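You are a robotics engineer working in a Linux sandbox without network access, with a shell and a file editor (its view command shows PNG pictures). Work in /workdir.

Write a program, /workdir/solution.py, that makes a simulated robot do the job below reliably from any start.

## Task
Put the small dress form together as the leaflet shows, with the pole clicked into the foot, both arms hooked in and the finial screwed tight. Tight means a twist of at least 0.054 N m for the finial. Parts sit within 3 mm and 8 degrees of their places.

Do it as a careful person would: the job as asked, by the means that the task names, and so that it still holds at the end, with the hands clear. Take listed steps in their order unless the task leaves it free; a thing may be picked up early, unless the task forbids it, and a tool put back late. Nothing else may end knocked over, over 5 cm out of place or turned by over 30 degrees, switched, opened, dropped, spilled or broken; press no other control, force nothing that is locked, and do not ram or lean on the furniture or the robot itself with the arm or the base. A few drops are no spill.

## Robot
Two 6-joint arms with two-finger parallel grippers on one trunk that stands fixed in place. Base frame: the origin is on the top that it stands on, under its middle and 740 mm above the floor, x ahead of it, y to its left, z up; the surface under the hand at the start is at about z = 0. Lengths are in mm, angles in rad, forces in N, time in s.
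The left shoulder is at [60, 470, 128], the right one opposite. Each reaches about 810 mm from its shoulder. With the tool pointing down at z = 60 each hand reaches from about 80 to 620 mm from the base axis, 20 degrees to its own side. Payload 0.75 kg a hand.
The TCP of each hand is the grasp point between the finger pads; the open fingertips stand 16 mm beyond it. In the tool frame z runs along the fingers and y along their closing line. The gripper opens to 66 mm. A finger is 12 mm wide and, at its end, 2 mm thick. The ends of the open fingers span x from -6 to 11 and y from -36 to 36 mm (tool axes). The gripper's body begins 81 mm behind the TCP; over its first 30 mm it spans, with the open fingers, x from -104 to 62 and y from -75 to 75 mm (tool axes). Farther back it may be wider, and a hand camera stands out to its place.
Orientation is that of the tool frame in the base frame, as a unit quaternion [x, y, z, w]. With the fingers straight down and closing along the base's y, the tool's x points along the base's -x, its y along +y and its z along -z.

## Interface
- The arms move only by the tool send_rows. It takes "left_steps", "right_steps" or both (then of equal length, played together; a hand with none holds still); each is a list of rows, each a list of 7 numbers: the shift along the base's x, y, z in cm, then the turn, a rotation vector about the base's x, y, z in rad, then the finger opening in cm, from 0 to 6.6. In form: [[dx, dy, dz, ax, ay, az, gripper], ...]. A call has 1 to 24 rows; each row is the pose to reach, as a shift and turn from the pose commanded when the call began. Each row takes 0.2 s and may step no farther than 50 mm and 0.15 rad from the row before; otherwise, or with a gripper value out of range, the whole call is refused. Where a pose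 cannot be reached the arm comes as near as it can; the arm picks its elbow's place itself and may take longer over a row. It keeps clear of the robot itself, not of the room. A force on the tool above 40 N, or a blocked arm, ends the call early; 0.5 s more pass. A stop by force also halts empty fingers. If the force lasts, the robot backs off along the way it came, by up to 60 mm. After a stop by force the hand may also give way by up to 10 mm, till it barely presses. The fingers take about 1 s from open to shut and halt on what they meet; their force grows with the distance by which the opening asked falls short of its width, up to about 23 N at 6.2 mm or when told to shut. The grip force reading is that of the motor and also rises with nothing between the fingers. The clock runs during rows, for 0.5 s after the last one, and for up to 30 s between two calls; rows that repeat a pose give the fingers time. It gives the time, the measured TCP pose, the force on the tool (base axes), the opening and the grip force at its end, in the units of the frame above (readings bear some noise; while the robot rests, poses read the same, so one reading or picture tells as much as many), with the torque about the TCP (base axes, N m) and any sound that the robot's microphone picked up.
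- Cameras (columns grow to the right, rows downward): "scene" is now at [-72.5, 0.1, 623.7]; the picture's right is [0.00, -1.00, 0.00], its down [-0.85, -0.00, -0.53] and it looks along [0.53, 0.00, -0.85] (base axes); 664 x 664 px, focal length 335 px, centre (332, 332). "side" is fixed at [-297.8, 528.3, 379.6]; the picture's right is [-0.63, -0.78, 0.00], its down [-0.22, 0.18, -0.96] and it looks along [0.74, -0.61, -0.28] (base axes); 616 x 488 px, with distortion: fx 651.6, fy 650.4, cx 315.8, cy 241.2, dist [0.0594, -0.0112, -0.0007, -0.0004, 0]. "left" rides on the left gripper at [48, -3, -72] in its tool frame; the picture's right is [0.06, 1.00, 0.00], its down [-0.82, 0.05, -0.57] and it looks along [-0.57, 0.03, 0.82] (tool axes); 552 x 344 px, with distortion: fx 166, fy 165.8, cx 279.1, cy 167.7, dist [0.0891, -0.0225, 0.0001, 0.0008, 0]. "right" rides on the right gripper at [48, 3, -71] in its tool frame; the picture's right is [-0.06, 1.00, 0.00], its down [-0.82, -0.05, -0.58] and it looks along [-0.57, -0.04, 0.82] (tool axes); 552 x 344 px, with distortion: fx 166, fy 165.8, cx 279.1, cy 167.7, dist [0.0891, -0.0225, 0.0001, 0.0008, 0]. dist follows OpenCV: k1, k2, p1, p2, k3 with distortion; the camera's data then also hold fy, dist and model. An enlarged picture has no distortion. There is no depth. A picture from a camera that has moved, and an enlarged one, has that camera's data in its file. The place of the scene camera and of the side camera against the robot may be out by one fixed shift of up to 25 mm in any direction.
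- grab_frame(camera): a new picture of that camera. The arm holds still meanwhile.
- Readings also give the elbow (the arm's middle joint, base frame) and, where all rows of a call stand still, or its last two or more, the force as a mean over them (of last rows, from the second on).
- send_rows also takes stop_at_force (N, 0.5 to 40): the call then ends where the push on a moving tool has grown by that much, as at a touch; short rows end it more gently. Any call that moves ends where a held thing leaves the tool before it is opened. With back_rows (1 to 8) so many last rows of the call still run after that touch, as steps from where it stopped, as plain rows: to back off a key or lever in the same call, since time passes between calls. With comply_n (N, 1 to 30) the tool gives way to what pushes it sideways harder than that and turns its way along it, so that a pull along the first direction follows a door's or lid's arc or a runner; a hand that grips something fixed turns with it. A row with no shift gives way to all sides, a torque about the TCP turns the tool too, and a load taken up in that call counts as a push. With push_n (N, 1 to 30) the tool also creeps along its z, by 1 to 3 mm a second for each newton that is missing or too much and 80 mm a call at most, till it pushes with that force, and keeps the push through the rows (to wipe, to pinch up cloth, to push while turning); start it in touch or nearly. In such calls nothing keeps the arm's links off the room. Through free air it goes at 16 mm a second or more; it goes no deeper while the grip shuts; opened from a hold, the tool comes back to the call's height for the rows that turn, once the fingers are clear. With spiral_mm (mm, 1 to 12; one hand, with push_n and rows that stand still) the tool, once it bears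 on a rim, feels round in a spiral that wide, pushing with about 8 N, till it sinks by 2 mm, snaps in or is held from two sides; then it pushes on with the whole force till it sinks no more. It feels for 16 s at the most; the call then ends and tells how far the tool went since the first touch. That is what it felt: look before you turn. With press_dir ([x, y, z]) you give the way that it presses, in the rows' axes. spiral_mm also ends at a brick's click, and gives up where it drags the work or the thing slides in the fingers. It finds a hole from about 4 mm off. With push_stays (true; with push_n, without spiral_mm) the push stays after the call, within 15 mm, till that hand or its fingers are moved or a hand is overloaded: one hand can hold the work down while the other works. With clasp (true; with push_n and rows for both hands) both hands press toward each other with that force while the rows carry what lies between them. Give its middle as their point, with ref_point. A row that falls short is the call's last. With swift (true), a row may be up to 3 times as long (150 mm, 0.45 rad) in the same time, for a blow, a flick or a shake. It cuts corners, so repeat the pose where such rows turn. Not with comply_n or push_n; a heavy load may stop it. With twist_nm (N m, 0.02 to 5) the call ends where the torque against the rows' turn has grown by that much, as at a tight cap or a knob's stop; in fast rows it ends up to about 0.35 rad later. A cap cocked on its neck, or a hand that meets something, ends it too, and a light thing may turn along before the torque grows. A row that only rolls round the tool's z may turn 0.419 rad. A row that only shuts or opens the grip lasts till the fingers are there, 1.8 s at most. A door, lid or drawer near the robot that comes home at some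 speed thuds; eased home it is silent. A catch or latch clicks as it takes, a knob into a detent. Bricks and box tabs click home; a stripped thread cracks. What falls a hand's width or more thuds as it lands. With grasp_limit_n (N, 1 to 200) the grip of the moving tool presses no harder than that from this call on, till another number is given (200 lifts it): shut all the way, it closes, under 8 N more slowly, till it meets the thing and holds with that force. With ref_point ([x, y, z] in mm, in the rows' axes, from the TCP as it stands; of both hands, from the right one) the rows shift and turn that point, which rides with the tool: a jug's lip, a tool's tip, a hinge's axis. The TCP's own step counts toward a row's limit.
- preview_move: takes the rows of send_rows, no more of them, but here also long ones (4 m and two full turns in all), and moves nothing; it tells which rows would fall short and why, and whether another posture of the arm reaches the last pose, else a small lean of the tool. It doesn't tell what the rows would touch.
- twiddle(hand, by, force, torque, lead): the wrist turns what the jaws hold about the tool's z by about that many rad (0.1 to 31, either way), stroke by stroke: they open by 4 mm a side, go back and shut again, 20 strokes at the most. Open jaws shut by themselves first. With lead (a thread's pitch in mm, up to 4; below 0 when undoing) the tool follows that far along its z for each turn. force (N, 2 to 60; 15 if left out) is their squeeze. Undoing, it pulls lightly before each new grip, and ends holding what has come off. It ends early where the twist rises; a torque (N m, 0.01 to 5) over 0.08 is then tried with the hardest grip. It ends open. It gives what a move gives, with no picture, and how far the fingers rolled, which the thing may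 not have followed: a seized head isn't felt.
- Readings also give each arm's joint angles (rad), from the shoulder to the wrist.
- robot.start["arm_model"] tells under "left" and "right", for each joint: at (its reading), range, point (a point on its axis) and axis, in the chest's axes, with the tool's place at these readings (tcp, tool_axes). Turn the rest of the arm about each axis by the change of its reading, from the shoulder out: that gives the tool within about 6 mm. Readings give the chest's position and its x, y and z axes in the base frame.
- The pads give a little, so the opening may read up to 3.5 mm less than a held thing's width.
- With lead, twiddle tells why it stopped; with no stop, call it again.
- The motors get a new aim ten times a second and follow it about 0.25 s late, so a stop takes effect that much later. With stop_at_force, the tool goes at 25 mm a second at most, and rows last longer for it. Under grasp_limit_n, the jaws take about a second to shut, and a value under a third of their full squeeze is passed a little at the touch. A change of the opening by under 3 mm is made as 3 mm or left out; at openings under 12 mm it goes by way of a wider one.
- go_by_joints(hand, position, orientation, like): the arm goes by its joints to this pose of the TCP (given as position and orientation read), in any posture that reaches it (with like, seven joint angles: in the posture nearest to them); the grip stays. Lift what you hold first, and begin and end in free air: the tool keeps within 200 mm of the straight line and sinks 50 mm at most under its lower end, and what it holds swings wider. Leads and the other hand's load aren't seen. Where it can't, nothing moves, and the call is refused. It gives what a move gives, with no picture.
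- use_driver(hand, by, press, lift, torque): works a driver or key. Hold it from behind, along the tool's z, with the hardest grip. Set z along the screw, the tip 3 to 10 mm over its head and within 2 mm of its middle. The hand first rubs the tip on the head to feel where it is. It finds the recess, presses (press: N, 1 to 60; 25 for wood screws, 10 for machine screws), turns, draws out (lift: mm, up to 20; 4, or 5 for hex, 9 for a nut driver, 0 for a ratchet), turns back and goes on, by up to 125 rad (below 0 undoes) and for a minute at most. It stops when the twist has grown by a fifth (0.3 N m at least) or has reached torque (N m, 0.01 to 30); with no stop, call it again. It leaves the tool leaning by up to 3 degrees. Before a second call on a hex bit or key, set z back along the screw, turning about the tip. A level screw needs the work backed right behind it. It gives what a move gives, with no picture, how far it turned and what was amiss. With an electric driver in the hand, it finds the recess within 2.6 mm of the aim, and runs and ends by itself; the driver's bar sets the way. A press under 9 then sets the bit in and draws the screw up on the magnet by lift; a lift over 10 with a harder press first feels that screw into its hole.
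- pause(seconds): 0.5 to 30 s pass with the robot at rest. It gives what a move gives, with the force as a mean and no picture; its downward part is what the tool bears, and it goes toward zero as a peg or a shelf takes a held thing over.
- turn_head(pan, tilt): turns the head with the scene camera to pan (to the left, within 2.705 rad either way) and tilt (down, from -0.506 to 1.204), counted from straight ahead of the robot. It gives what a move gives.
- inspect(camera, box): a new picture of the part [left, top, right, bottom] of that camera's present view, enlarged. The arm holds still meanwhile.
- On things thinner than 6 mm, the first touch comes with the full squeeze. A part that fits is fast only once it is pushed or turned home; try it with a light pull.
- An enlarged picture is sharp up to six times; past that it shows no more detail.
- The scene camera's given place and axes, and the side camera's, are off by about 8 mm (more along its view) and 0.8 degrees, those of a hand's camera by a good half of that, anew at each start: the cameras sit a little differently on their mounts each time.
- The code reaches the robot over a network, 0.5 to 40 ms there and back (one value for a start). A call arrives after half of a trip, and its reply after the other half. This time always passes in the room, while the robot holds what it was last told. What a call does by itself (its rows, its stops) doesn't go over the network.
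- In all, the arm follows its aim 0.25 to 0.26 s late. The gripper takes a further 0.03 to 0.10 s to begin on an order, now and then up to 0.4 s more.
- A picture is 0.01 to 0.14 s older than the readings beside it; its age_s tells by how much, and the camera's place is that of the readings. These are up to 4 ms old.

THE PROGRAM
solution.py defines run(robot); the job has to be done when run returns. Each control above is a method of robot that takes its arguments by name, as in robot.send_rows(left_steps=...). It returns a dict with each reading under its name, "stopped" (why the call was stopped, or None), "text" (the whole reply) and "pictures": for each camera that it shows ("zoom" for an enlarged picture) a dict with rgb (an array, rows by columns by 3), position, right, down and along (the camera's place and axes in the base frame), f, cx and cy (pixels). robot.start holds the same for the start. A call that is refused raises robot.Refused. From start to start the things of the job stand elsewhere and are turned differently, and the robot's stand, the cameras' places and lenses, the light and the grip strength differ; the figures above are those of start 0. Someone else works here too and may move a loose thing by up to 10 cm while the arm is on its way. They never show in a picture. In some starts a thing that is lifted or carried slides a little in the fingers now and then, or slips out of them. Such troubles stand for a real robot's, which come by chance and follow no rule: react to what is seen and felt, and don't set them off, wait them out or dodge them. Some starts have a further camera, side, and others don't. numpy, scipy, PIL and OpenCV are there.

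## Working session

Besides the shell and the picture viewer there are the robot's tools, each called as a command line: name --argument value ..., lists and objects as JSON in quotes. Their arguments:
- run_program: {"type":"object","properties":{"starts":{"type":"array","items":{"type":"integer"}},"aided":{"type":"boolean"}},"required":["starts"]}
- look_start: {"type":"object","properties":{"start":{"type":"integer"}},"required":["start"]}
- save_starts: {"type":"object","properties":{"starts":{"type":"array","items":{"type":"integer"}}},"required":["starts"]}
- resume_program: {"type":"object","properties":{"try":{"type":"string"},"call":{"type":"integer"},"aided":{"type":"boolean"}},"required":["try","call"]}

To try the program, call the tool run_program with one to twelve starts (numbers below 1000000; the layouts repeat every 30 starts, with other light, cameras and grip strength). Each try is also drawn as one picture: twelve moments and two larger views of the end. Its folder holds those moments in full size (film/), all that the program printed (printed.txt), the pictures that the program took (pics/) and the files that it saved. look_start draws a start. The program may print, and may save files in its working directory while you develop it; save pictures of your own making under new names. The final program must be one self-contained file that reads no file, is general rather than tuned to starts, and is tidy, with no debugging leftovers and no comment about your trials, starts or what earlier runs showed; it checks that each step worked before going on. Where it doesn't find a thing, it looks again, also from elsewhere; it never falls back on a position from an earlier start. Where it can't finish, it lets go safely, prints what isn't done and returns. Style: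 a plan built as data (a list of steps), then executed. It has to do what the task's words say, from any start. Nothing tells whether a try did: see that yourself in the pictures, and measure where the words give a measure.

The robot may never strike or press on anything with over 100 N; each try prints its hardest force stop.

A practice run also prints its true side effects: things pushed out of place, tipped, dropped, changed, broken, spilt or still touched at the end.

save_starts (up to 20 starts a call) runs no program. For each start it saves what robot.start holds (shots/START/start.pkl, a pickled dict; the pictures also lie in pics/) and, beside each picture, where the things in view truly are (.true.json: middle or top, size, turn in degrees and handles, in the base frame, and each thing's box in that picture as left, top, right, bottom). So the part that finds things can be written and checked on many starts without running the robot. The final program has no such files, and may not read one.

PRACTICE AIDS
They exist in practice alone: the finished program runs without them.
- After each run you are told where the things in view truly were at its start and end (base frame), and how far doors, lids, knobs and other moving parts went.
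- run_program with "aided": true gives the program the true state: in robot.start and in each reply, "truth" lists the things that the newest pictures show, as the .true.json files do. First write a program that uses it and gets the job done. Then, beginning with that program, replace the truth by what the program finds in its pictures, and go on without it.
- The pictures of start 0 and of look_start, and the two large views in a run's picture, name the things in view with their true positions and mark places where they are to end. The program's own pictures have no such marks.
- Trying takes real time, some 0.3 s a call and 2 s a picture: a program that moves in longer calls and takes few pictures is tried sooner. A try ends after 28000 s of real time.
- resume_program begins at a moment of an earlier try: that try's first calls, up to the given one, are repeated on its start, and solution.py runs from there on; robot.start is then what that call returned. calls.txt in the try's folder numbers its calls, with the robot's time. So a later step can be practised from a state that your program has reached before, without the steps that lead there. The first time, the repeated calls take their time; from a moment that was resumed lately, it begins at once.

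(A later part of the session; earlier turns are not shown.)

run_program --starts '[60,61,62,63,64,65,66,67,68,69,70,71]' --aided true

```text
start 60: the program ran to its end; ended at 802 s after 482 calls; force stops 0; side effects: none; picture: runs/033_start60/film.png
truly, at the start (base frame, mm): wooden stem middle [264.0, -187.0, 24.0], turned -42.0 degrees; hip block middle [299.0, 101.0, 28.0], turned -7.0 degrees; waist block middle [415.0, -185.0, 23.0], turned -173.0 degrees; chest block middle [374.0, -325.0, 26.0], turned -173.0 degrees; shoulder block middle [427.0, 264.0, 23.0], turned -36.0 degrees; neck block middle [147.0, -103.0, 11.0], turned -36.0 degrees; neck plate middle [258.0, 272.0, 14.0], turned -148.0 degrees; padded arm middle [280.0, -42.0, 17.0], turned 0.0 degrees; padded arm middle [466.0, -38.0, 17.0], turned -180.0 degrees; square pole middle [485.0, 95.0, 123.0], turned -90.0 degrees; finial middle [418.0, 115.0, 22.0], turned -101.0 degrees; dress form foot middle [380.0, -40.0, 32.0], turned -90.0 degrees; brown project board middle [470.0, -40.0, 19.0], turned -90.0 degrees; leaflet middle [634.0, -40.0, 142.0], turned -90.0 degrees
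truly, at the end (base frame, mm): wooden stem middle [264.0, -187.0, 24.0], turned -41.0 degrees; hip block middle [353.0, 89.0, 38.0], turned 57.0 degrees; waist block middle [416.0, -183.0, 23.0], turned -174.0 degrees; chest block middle [390.0, -254.0, 35.0], turned -137.0 degrees; shoulder block middle [291.0, 57.0, 23.0], turned -18.0 degrees; neck block middle [190.0, -306.0, 14.0], turned 164.0 degrees; neck plate middle [403.0, 72.0, 14.0], turned -178.0 degrees; padded arm middle [277.0, -89.0, 17.0], turned 59.0 degrees; padded arm middle [330.0, -104.0, 28.0], turned 49.0 degrees; square pole middle [360.0, -166.0, 22.0], turned 166.0 degrees; finial middle [423.0, 114.0, 22.0], turned -108.0 degrees

start 61: the program ran to its end; ended at 775 s after 464 calls; force stops 0; side effects: none; picture: runs/033_start61/film.png
truly, at the start (base frame, mm): wooden stem middle [270.0, -188.0, 24.0], turned 33.0 degrees; hip block middle [284.0, 227.0, 28.0], turned 135.0 degrees; waist block middle [446.0, -238.0, 23.0], turned 169.0 degrees; chest block middle [326.0, -289.0, 26.0], turned 31.0 degrees; shoulder block middle [401.0, 274.0, 23.0], turned 47.0 degrees; neck block middle [147.0, 59.0, 11.0], turned 163.0 degrees; neck plate middle [390.0, 95.0, 14.0], turned -105.0 degrees; padded arm middle [280.0, -42.0, 17.0], turned 0.0 degrees; padded arm middle [466.0, -38.0, 17.0], turned -180.0 degrees; square pole middle [485.0, 95.0, 123.0], turned -90.0 degrees; finial middle [438.0, 135.0, 22.0], turned -141.0 degrees; dress form foot middle [380.0, -40.0, 32.0], turned -90.0 degrees; brown project board middle [470.0, -40.0, 19.0], turned -90.0 degrees; leaflet middle [634.0, -40.0, 142.0], turned -90.0 degrees
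truly, at the end (base frame, mm): wooden stem middle [317.0, -139.0, 24.0], turned 137.0 degrees; hip block middle [248.0, -14.0, 38.0], turned -178.0 degrees; waist block middle [445.0, -221.0, 23.0], turned 176.0 degrees; chest block middle [351.0, -196.0, 26.0], turned 6.0 degrees; shoulder block middle [399.0, 259.0, 23.0], turned 41.0 degrees; neck block middle [183.0, 58.0, 11.0], turned 174.0 degrees; neck plate middle [389.0, 98.0, 14.0], turned -105.0 degrees; padded arm middle [279.0, -42.0, 17.0], turned 0.0 degrees; padded arm middle [382.0, -87.0, 56.0], turned -93.0 degrees; square pole middle [380.0, -40.0, 138.0], turned 180.0 degrees; finial middle [316.0, -103.0, 23.0], turned -48.0 degrees
Traceback (most recent call last):
  File "solution.py", line 25, in run
    leg=Planner(w.bench,part,goals).legs()[0]; w.take(part,leg); goal=leg.stop.place
        ~~~~~~~~~~~~~~~~~~~~~~~~~~~~~~~~~~^^^
IndexError: list index out of range

start 62: the program ran to its end; ended at 842 s after 522 calls; force stops 0; side effects: none; picture: runs/033_start62/film.png
truly, at the start (base frame, mm): wooden stem middle [260.0, -171.0, 24.0], turned 175.0 degrees; hip block middle [316.0, 217.0, 28.0], turned -172.0 degrees; waist block middle [460.0, -206.0, 23.0], turned 63.0 degrees; chest block middle [399.0, -341.0, 26.0], turned 87.0 degrees; shoulder block middle [426.0, 246.0, 23.0], turned -131.0 degrees; neck block middle [118.0, -9.0, 11.0], turned 126.0 degrees; neck plate middle [499.0, 141.0, 14.0], turned 164.0 degrees; padded arm middle [280.0, -42.0, 17.0], turned 0.0 degrees; padded arm middle [466.0, -38.0, 17.0], turned -180.0 degrees; square pole middle [485.0, 95.0, 123.0], turned -90.0 degrees; finial middle [468.0, -319.0, 22.0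], turned -131.0 degrees; dress form foot middle [380.0, -40.0, 32.0], turned -90.0 degrees; brown project board middle [470.0, -40.0, 19.0], turned -90.0 degrees; leaflet middle [634.0, -40.0, 142.0], turned -90.0 degrees
truly, at the end (base frame, mm): wooden stem middle [381.0, -76.0, 39.0], turned -112.0 degrees; hip block middle [316.0, 213.0, 28.0], turned -172.0 degrees; waist block middle [369.0, -176.0, 23.0], turned 62.0 degrees; chest block middle [507.0, -184.0, 35.0], turned -175.0 degrees; shoulder block middle [427.0, 221.0, 23.0], turned -127.0 degrees; neck block middle [350.0, -41.0, 35.0], turned 91.0 degrees; neck plate middle [275.0, 83.0, 14.0], turned -89.0 degrees; padded arm middle [285.0, -68.0, 17.0], turned 13.0 degrees; padded arm middle [294.0, 0.0, 17.0], turned 2.0 degrees; square pole middle [380.0, -40.0, 138.0], turned 180.0 degrees; finial middle [465.0, -318.0, 22.0], turned -137.0 degrees

start 63: the program ran to its end; ended at 800 s after 447 calls; force stops 0; side effects: none; picture: runs/033_start63/film.png
truly, at the start (base frame, mm): wooden stem middle [120.0, -115.0, 24.0], turned -90.0 degrees; hip block middle [181.0, 298.0, 28.0], turned 41.0 degrees; waist block middle [351.0, -264.0, 23.0], turned -14.0 degrees; chest block middle [138.0, -248.0, 26.0], turned 148.0 degrees; shoulder block middle [276.0, 252.0, 23.0], turned 88.0 degrees; neck block middle [85.0, 126.0, 20.0], turned 29.0 degrees; neck plate middle [266.0, 115.0, 14.0], turned 5.0 degrees; padded arm middle [130.0, 8.0, 17.0], turned 0.0 degrees; padded arm middle [316.0, 12.0, 17.0], turned -180.0 degrees; square pole middle [335.0, 145.0, 123.0], turned -90.0 degrees; finial middle [226.0, -204.0, 22.0], turned 70.0 degrees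; leaflet middle [484.0, 10.0, 142.0], turned -90.0 degrees; brown project board middle [320.0, 10.0, 19.0], turned -90.0 degrees; dress form foot middle [230.0, 10.0, 32.0], turned -90.0 degrees
truly, at the end (base frame, mm): wooden stem middle [230.0, 9.0, 69.0], turned -3.0 degrees; hip block middle [182.0, 5.0, 43.0], turned -127.0 degrees; waist block middle [272.0, -65.0, 33.0], turned -116.0 degrees; chest block middle [148.0, -230.0, 26.0], turned 147.0 degrees; shoulder block middle [236.0, 111.0, 30.0], turned -87.0 degrees; neck block middle [187.0, 153.0, 20.0], turned -43.0 degrees; neck plate middle [266.0, 115.0, 14.0], turned 5.0 degrees; padded arm middle [131.0, 8.0, 19.0], turned 0.0 degrees; padded arm middle [316.0, 12.0, 17.0], turned -180.0 degrees; square pole middle [230.0, 10.0, 138.0], turned 180.0 degrees; finial middle [187.0, -157.0, 22.0], turned 57.0 degrees
Traceback (most recent call last):
  File "solution.py", line 25, in run
    leg=Planner(w.bench,part,goals).legs()[0]; w.take(part,leg); goal=leg.stop.place
        ~~~~~~~~~~~~~~~~~~~~~~~~~~~~~~~~~~^^^
IndexError: list index out of range

start 64: the program ran to its end; ended at 677 s after 404 calls; force stops 0; side effects: none; picture: runs/033_start64/film.png
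truly, at the start (base frame, mm): wooden stem middle [314.0, -144.0, 24.0], turned 104.0 degrees; hip block middle [296.0, 212.0, 28.0], turned 121.0 degrees; waist block middle [417.0, -158.0, 23.0], turned 14.0 degrees; chest block middle [429.0, -261.0, 26.0], turned 126.0 degrees; shoulder block middle [421.0, 258.0, 23.0], turned 53.0 degrees; neck block middle [119.0, 51.0, 11.0], turned -153.0 degrees; neck plate middle [501.0, -161.0, 14.0], turned 98.0 degrees; padded arm middle [280.0, -42.0, 17.0], turned 0.0 degrees; padded arm middle [466.0, -38.0, 17.0], turned -180.0 degrees; square pole middle [485.0, 95.0, 123.0], turned -90.0 degrees; finial middle [395.0, 82.0, 22.0], turned 19.0 degrees; dress form foot middle [380.0, -40.0, 32.0], turned -90.0 degrees; brown project board middle [470.0, -40.0, 19.0], turned -90.0 degrees; leaflet middle [634.0, -40.0, 142.0], turned -90.0 degrees
truly, at the end (base frame, mm): wooden stem middle [343.0, -141.0, 24.0], turned 90.0 degrees; hip block middle [296.0, 212.0, 28.0], turned 121.0 degrees; waist block middle [416.0, -158.0, 23.0], turned 14.0 degrees; chest block middle [430.0, -257.0, 26.0], turned 122.0 degrees; shoulder block middle [421.0, 260.0, 23.0], turned 53.0 degrees; neck block middle [120.0, 55.0, 11.0], turned -152.0 degrees; neck plate middle [457.0, -118.0, 14.0], turned -62.0 degrees; padded arm middle [276.0, -78.0, 17.0], turned 59.0 degrees; padded arm middle [377.0, 72.0, 26.0], turned -107.0 degrees; square pole middle [371.0, 123.0, 36.0], turned -132.0 degrees; finial middle [393.0, 81.0, 22.0], turned 18.0 degrees

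start 65: the program ran to its end; ended at 801 s after 486 calls; force stops 0; side effects: none; picture: runs/033_start65/film.png
truly, at the start (base frame, mm): wooden stem middle [214.0, -106.0, 24.0], turned -54.0 degrees; hip block middle [220.0, 269.0, 28.0], turned 21.0 degrees; waist block middle [452.0, -261.0, 23.0], turned -152.0 degrees; chest block middle [349.0, -147.0, 26.0], turned 21.0 degrees; shoulder block middle [352.0, 315.0, 23.0], turned 135.0 degrees; neck block middle [52.0, 114.0, 11.0], turned -164.0 degrees; neck plate middle [327.0, 227.0, 14.0], turned 68.0 degrees; padded arm middle [230.0, 8.0, 17.0], turned 0.0 degrees; padded arm middle [416.0, 12.0, 17.0], turned -180.0 degrees; square pole middle [435.0, 145.0, 123.0], turned -90.0 degrees; finial middle [284.0, -305.0, 22.0], turned -43.0 degrees; dress form foot middle [330.0, 10.0, 32.0], turned -90.0 degrees; brown project board middle [420.0, 10.0, 19.0], turned -90.0 degrees; leaflet middle [584.0, 10.0, 142.0], turned -90.0 degrees
truly, at the end (base frame, mm): wooden stem middle [330.0, 10.0, 69.0], turned -90.0 degrees; hip block middle [229.0, 235.0, 28.0], turned 9.0 degrees; waist block middle [361.0, 194.0, 23.0], turned 4.0 degrees; chest block middle [338.0, -102.0, 26.0], turned 77.0 degrees; shoulder block middle [352.0, 316.0, 23.0], turned 135.0 degrees; neck block middle [330.0, 10.0, 95.0], turned -87.0 degrees; neck plate middle [327.0, 227.0, 14.0], turned 68.0 degrees; padded arm middle [191.0, 109.0, 17.0], turned -93.0 degrees; padded arm middle [200.0, 5.0, 17.0], turned -21.0 degrees; square pole middle [330.0, 10.0, 138.0], turned -179.0 degrees; finial middle [293.0, -261.0, 22.0], turned -27.0 degrees

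start 66: the program ran to its end; ended at 954 s after 588 calls; force stops 0; side effects: none; picture: runs/033_start66/film.png
truly, at the start (base frame, mm): wooden stem middle [270.0, -165.0, 24.0], turned -90.0 degrees; hip block middle [364.0, 108.0, 28.0], turned 132.0 degrees; waist block middle [410.0, -220.0, 23.0], turned 113.0 degrees; chest block middle [292.0, -250.0, 26.0], turned 175.0 degrees; shoulder block middle [471.0, 229.0, 23.0], turned -20.0 degrees; neck block middle [103.0, -2.0, 11.0], turned 5.0 degrees; neck plate middle [498.0, 56.0, 14.0], turned 171.0 degrees; padded arm middle [280.0, -42.0, 17.0], turned 0.0 degrees; padded arm middle [466.0, -38.0, 17.0], turned -180.0 degrees; square pole middle [485.0, 95.0, 123.0], turned -90.0 degrees; finial middle [482.0, -140.0, 22.0], turned -99.0 degrees; dress form foot middle [380.0, -40.0, 32.0], turned -90.0 degrees; brown project board middle [470.0, -40.0, 19.0], turned -90.0 degrees; leaflet middle [634.0, -40.0, 142.0], turned -90.0 degrees
truly, at the end (base frame, mm): wooden stem middle [380.0, -41.0, 69.0], turned 0.0 degrees; hip block middle [380.0, -40.0, 103.0], turned -92.0 degrees; waist block middle [404.0, -210.0, 23.0], turned 108.0 degrees; chest block middle [309.0, -104.0, 33.0], turned 23.0 degrees; shoulder block middle [468.0, 233.0, 23.0], turned -20.0 degrees; neck block middle [103.0, -2.0, 11.0], turned 5.0 degrees; neck plate middle [287.0, 56.0, 14.0], turned -162.0 degrees; padded arm middle [109.0, -56.0, 8.0], turned 117.0 degrees; padded arm middle [255.0, -39.0, 17.0], turned 0.0 degrees; square pole middle [380.0, -40.0, 138.0], turned 180.0 degrees; finial middle [483.0, -140.0, 22.0], turned -97.0 degrees

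start 67: the program ran to its end; ended at 861 s after 515 calls; force stops 0; side effects: none; picture: runs/033_start67/film.png
truly, at the start (base frame, mm): wooden stem middle [276.0, -53.0, 24.0], turned -175.0 degrees; hip block middle [390.0, 320.0, 28.0], turned 7.0 degrees; waist block middle [475.0, -160.0, 23.0], turned -102.0 degrees; chest block middle [351.0, -207.0, 26.0], turned 113.0 degrees; shoulder block middle [370.0, 185.0, 23.0], turned -6.0 degrees; neck block middle [224.0, 229.0, 20.0], turned 9.0 degrees; neck plate middle [451.0, -61.0, 14.0], turned 176.0 degrees; padded arm middle [280.0, 58.0, 17.0], turned 0.0 degrees; padded arm middle [466.0, 62.0, 17.0], turned -180.0 degrees; square pole middle [485.0, 195.0, 123.0], turned -90.0 degrees; finial middle [466.0, -255.0, 22.0], turned -61.0 degrees; dress form foot middle [380.0, 60.0, 32.0], turned -90.0 degrees; brown project board middle [470.0, 60.0, 19.0], turned -90.0 degrees; leaflet middle [634.0, 60.0, 142.0], turned -90.0 degrees
truly, at the end (base frame, mm): wooden stem middle [196.0, 199.0, 15.0], turned 65.0 degrees; hip block middle [211.0, 447.0, 29.0], turned -40.0 degrees; waist block middle [472.0, -162.0, 23.0], turned -102.0 degrees; chest block middle [365.0, -34.0, 31.0], turned 103.0 degrees; shoulder block middle [281.0, 278.0, 23.0], turned -65.0 degrees; neck block middle [224.0, 224.0, 20.0], turned 2.0 degrees; neck plate middle [283.0, -140.0, 14.0], turned 46.0 degrees; padded arm middle [283.0, 60.0, 17.0], turned -4.0 degrees; padded arm middle [357.0, -4.0, 30.0], turned 113.0 degrees; square pole middle [383.0, 60.0, 139.0], turned 180.0 degrees; finial middle [313.0, 16.0, 24.0], turned 0.0 degrees

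start 68: the program ran to its end; ended at 601 s after 455 calls; force stops 0; side effects: none; picture: runs/033_start68/film.png
truly, at the start (base frame, mm): wooden stem middle [175.0, -114.0, 24.0], turned -46.0 degrees; hip block middle [139.0, 161.0, 28.0], turned 36.0 degrees; waist block middle [314.0, -296.0, 23.0], turned 64.0 degrees; chest block middle [147.0, -251.0, 26.0], turned -16.0 degrees; shoulder block middle [273.0, 214.0, 23.0], turned 99.0 degrees; neck block middle [-14.0, 100.0, 11.0], turned -74.0 degrees; neck plate middle [282.0, 313.0, 14.0], turned -27.0 degrees; padded arm middle [130.0, 8.0, 17.0], turned 0.0 degrees; padded arm middle [316.0, 12.0, 17.0], turned -180.0 degrees; square pole middle [335.0, 145.0, 123.0], turned -90.0 degrees; finial middle [354.0, -160.0, 22.0], turned -25.0 degrees; leaflet middle [484.0, 10.0, 142.0], turned -90.0 degrees; brown project board middle [320.0, 10.0, 19.0], turned -90.0 degrees; dress form foot middle [230.0, 10.0, 32.0], turned -90.0 degrees
truly, at the end (base frame, mm): wooden stem middle [230.0, -109.0, 24.0], turned -45.0 degrees; hip block middle [160.0, 171.0, 28.0], turned 180.0 degrees; waist block middle [314.0, -296.0, 23.0], turned 64.0 degrees; chest block middle [147.0, -251.0, 26.0], turned -16.0 degrees; shoulder block middle [273.0, 214.0, 23.0], turned 99.0 degrees; neck block middle [-14.0, 100.0, 11.0], turned -74.0 degrees; neck plate middle [282.0, 313.0, 14.0], turned -27.0 degrees; padded arm middle [130.0, 8.0, 17.0], turned 0.0 degrees; padded arm middle [316.0, 12.0, 17.0], turned -180.0 degrees; square pole middle [230.0, 8.0, 139.0], turned -180.0 degrees; finial middle [354.0, -160.0, 22.0], turned -25.0 degrees

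start 69: the program ran to its end; ended at 956 s after 582 calls; force stops 0; side effects: none; picture: runs/033_start69/film.png
truly, at the start (base frame, mm): wooden stem middle [264.0, -86.0, 24.0], turned -69.0 degrees; hip block middle [267.0, 346.0, 28.0], turned -12.0 degrees; waist block middle [509.0, -252.0, 23.0], turned 179.0 degrees; chest block middle [374.0, -111.0, 26.0], turned -125.0 degrees; shoulder block middle [381.0, 298.0, 23.0], turned 54.0 degrees; neck block middle [248.0, 192.0, 20.0], turned 47.0 degrees; neck plate middle [491.0, 299.0, 14.0], turned 171.0 degrees; padded arm middle [280.0, 58.0, 17.0], turned 0.0 degrees; padded arm middle [466.0, 62.0, 17.0], turned -180.0 degrees; square pole middle [485.0, 195.0, 123.0], turned -90.0 degrees; finial middle [370.0, -236.0, 22.0], turned -149.0 degrees; dress form foot middle [380.0, 60.0, 32.0], turned -90.0 degrees; brown project board middle [470.0, 60.0, 19.0], turned -90.0 degrees; leaflet middle [634.0, 60.0, 142.0], turned -90.0 degrees
truly, at the end (base frame, mm): wooden stem middle [380.0, 59.0, 69.0], turned 0.0 degrees; hip block middle [380.0, 60.0, 103.0], turned 90.0 degrees; waist block middle [380.0, 60.0, 136.0], turned -93.0 degrees; chest block middle [419.0, -41.0, 26.0], turned -122.0 degrees; shoulder block middle [382.0, 300.0, 23.0], turned 54.0 degrees; neck block middle [288.0, 108.0, 22.0], turned -62.0 degrees; neck plate middle [492.0, 300.0, 14.0], turned 171.0 degrees; padded arm middle [317.0, -115.0, 17.0], turned 160.0 degrees; padded arm middle [192.0, -93.0, 13.0], turned 89.0 degrees; square pole middle [380.0, 60.0, 138.0], turned 180.0 degrees; finial middle [370.0, -174.0, 22.0], turned -149.0 degrees

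start 70: the program ran to its end; ended at 756 s after 461 calls; force stops 0; side effects: none; picture: runs/033_start70/film.png
truly, at the start (base frame, mm): wooden stem middle [122.0, -82.0, 24.0], turned 26.0 degrees; hip block middle [183.0, 166.0, 28.0], turned 103.0 degrees; waist block middle [319.0, -277.0, 23.0], turned 3.0 degrees; chest block middle [146.0, -273.0, 26.0], turned -129.0 degrees; shoulder block middle [279.0, 149.0, 23.0], turned 100.0 degrees; neck block middle [7.0, 121.0, 11.0], turned 60.0 degrees; neck plate middle [223.0, 319.0, 14.0], turned -176.0 degrees; padded arm middle [130.0, 8.0, 17.0], turned 0.0 degrees; padded arm middle [316.0, 12.0, 17.0], turned -180.0 degrees; square pole middle [335.0, 145.0, 123.0], turned -90.0 degrees; finial middle [258.0, -91.0, 22.0], turned -4.0 degrees; leaflet middle [484.0, 10.0, 142.0], turned -90.0 degrees; brown project board middle [320.0, 10.0, 19.0], turned -90.0 degrees; dress form foot middle [230.0, 10.0, 32.0], turned -90.0 degrees
truly, at the end (base frame, mm): wooden stem middle [119.0, -158.0, 24.0], turned 24.0 degrees; hip block middle [160.0, 160.0, 28.0], turned 174.0 degrees; waist block middle [150.0, -77.0, 23.0], turned -98.0 degrees; chest block middle [145.0, -277.0, 26.0], turned -132.0 degrees; shoulder block middle [254.0, 90.0, 30.0], turned 97.0 degrees; neck block middle [97.0, 199.0, 23.0], turned 107.0 degrees; neck plate middle [210.0, 98.0, 23.0], turned 16.0 degrees; padded arm middle [177.0, 33.0, 26.0], turned -13.0 degrees; padded arm middle [316.0, 12.0, 17.0], turned -180.0 degrees; square pole middle [230.0, 10.0, 138.0], turned 179.0 degrees; finial middle [332.0, -91.0, 23.0], turned -88.0 degrees
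Traceback (most recent call last):
  File "solution.py", line 25, in run
    leg=Planner(w.bench,part,goals).legs()[0]; w.take(part,leg); goal=leg.stop.place
        ~~~~~~~~~~~~~~~~~~~~~~~~~~~~~~~~~~^^^
IndexError: list index out of range

start 71: the program ran to its end; ended at 851 s after 553 calls; force stops 0; side effects: none; picture: runs/033_start71/film.png
truly, at the start (base frame, mm): wooden stem middle [170.0, -115.0, 24.0], turned -90.0 degrees; hip block middle [135.0, 291.0, 28.0], turned 133.0 degrees; waist block middle [341.0, -151.0, 23.0], turned 0.0 degrees; chest block middle [253.0, -257.0, 26.0], turned 35.0 degrees; shoulder block middle [376.0, 227.0, 23.0], turned 170.0 degrees; neck block middle [142.0, 109.0, 20.0], turned -161.0 degrees; neck plate middle [301.0, 110.0, 14.0], turned -167.0 degrees; padded arm middle [180.0, 8.0, 17.0], turned 0.0 degrees; padded arm middle [366.0, 12.0, 17.0], turned -180.0 degrees; square pole middle [385.0, 145.0, 123.0], turned -90.0 degrees; finial middle [226.0, 136.0, 22.0], turned -42.0 degrees; dress form foot middle [280.0, 10.0, 32.0], turned -90.0 degrees; brown project board middle [370.0, 10.0, 19.0], turned -90.0 degrees; leaflet middle [534.0, 10.0, 142.0], turned -90.0 degrees
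truly, at the end (base frame, mm): wooden stem middle [280.0, 9.0, 69.0], turned 0.0 degrees; hip block middle [280.0, 9.0, 103.0], turned -90.0 degrees; waist block middle [280.0, 9.0, 136.0], turned 89.0 degrees; chest block middle [254.0, -230.0, 26.0], turned 12.0 degrees; shoulder block middle [259.0, 226.0, 23.0], turned 118.0 degrees; neck block middle [139.0, 111.0, 20.0], turned -161.0 degrees; neck plate middle [301.0, 110.0, 14.0], turned -167.0 degrees; padded arm middle [270.0, 118.0, 35.0], turned -149.0 degrees; padded arm middle [110.0, -19.0, 19.0], turned -67.0 degrees; square pole middle [280.0, 10.0, 138.0], turned 180.0 degrees; finial middle [196.0, 39.0, 22.0], turned -137.0 degrees
```

```bash
cd /workdir; ls; wc -l src/*
```

```text
__pycache__
build.py
dev.py
devc.py
e1.py
ed.py
exp1.py
exp10.py
exp11.py
exp12.py
exp13.py
exp2.py
exp3.py
exp4.py
exp5.py
exp6.py
exp7.py
exp8.py
exp9.py
expd.py
final.py
full.py
grid.pkl
kin.py
lg.sh
lib.py
m1.png
m2.png
mk.sh
mont.py
off.py
ov.sh
pics
plot.py
rec.py
runs
shots
snap
solution.py
src
src_ctx4
src_ctx7a
start0
t1.py
t10.py
t11.py
t12.py
t13.py
t14.py
t15.py
t16.py
t17.py
t2.py
t3.py
t4.py
t5.py
t6.py
t7.py
t8.py
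t9.py
t_find.py
t_grid.py
t_hand.py
t_kin.py
t_multi.py
t_orbit.py
t_plan.py
t_route.py
t_route2.py
t_shape.py
t_slip.py
t_spots.py
t_views.py
truth.py
views0.pkl
   100 src/a_base.py
    87 src/b_view.py
   140 src/c_grid.py
   242 src/d_shape.py
   127 src/e_parts.py
   161 src/f_arm.py
   157 src/g_space.py
   184 src/h_rig.py
   136 src/i_find.py
   173 src/j_bench.py
   208 src/k_plan.py
   346 src/l_work.py
   259 src/m_build.py
    51 src/n_run.py
  2371 total
```

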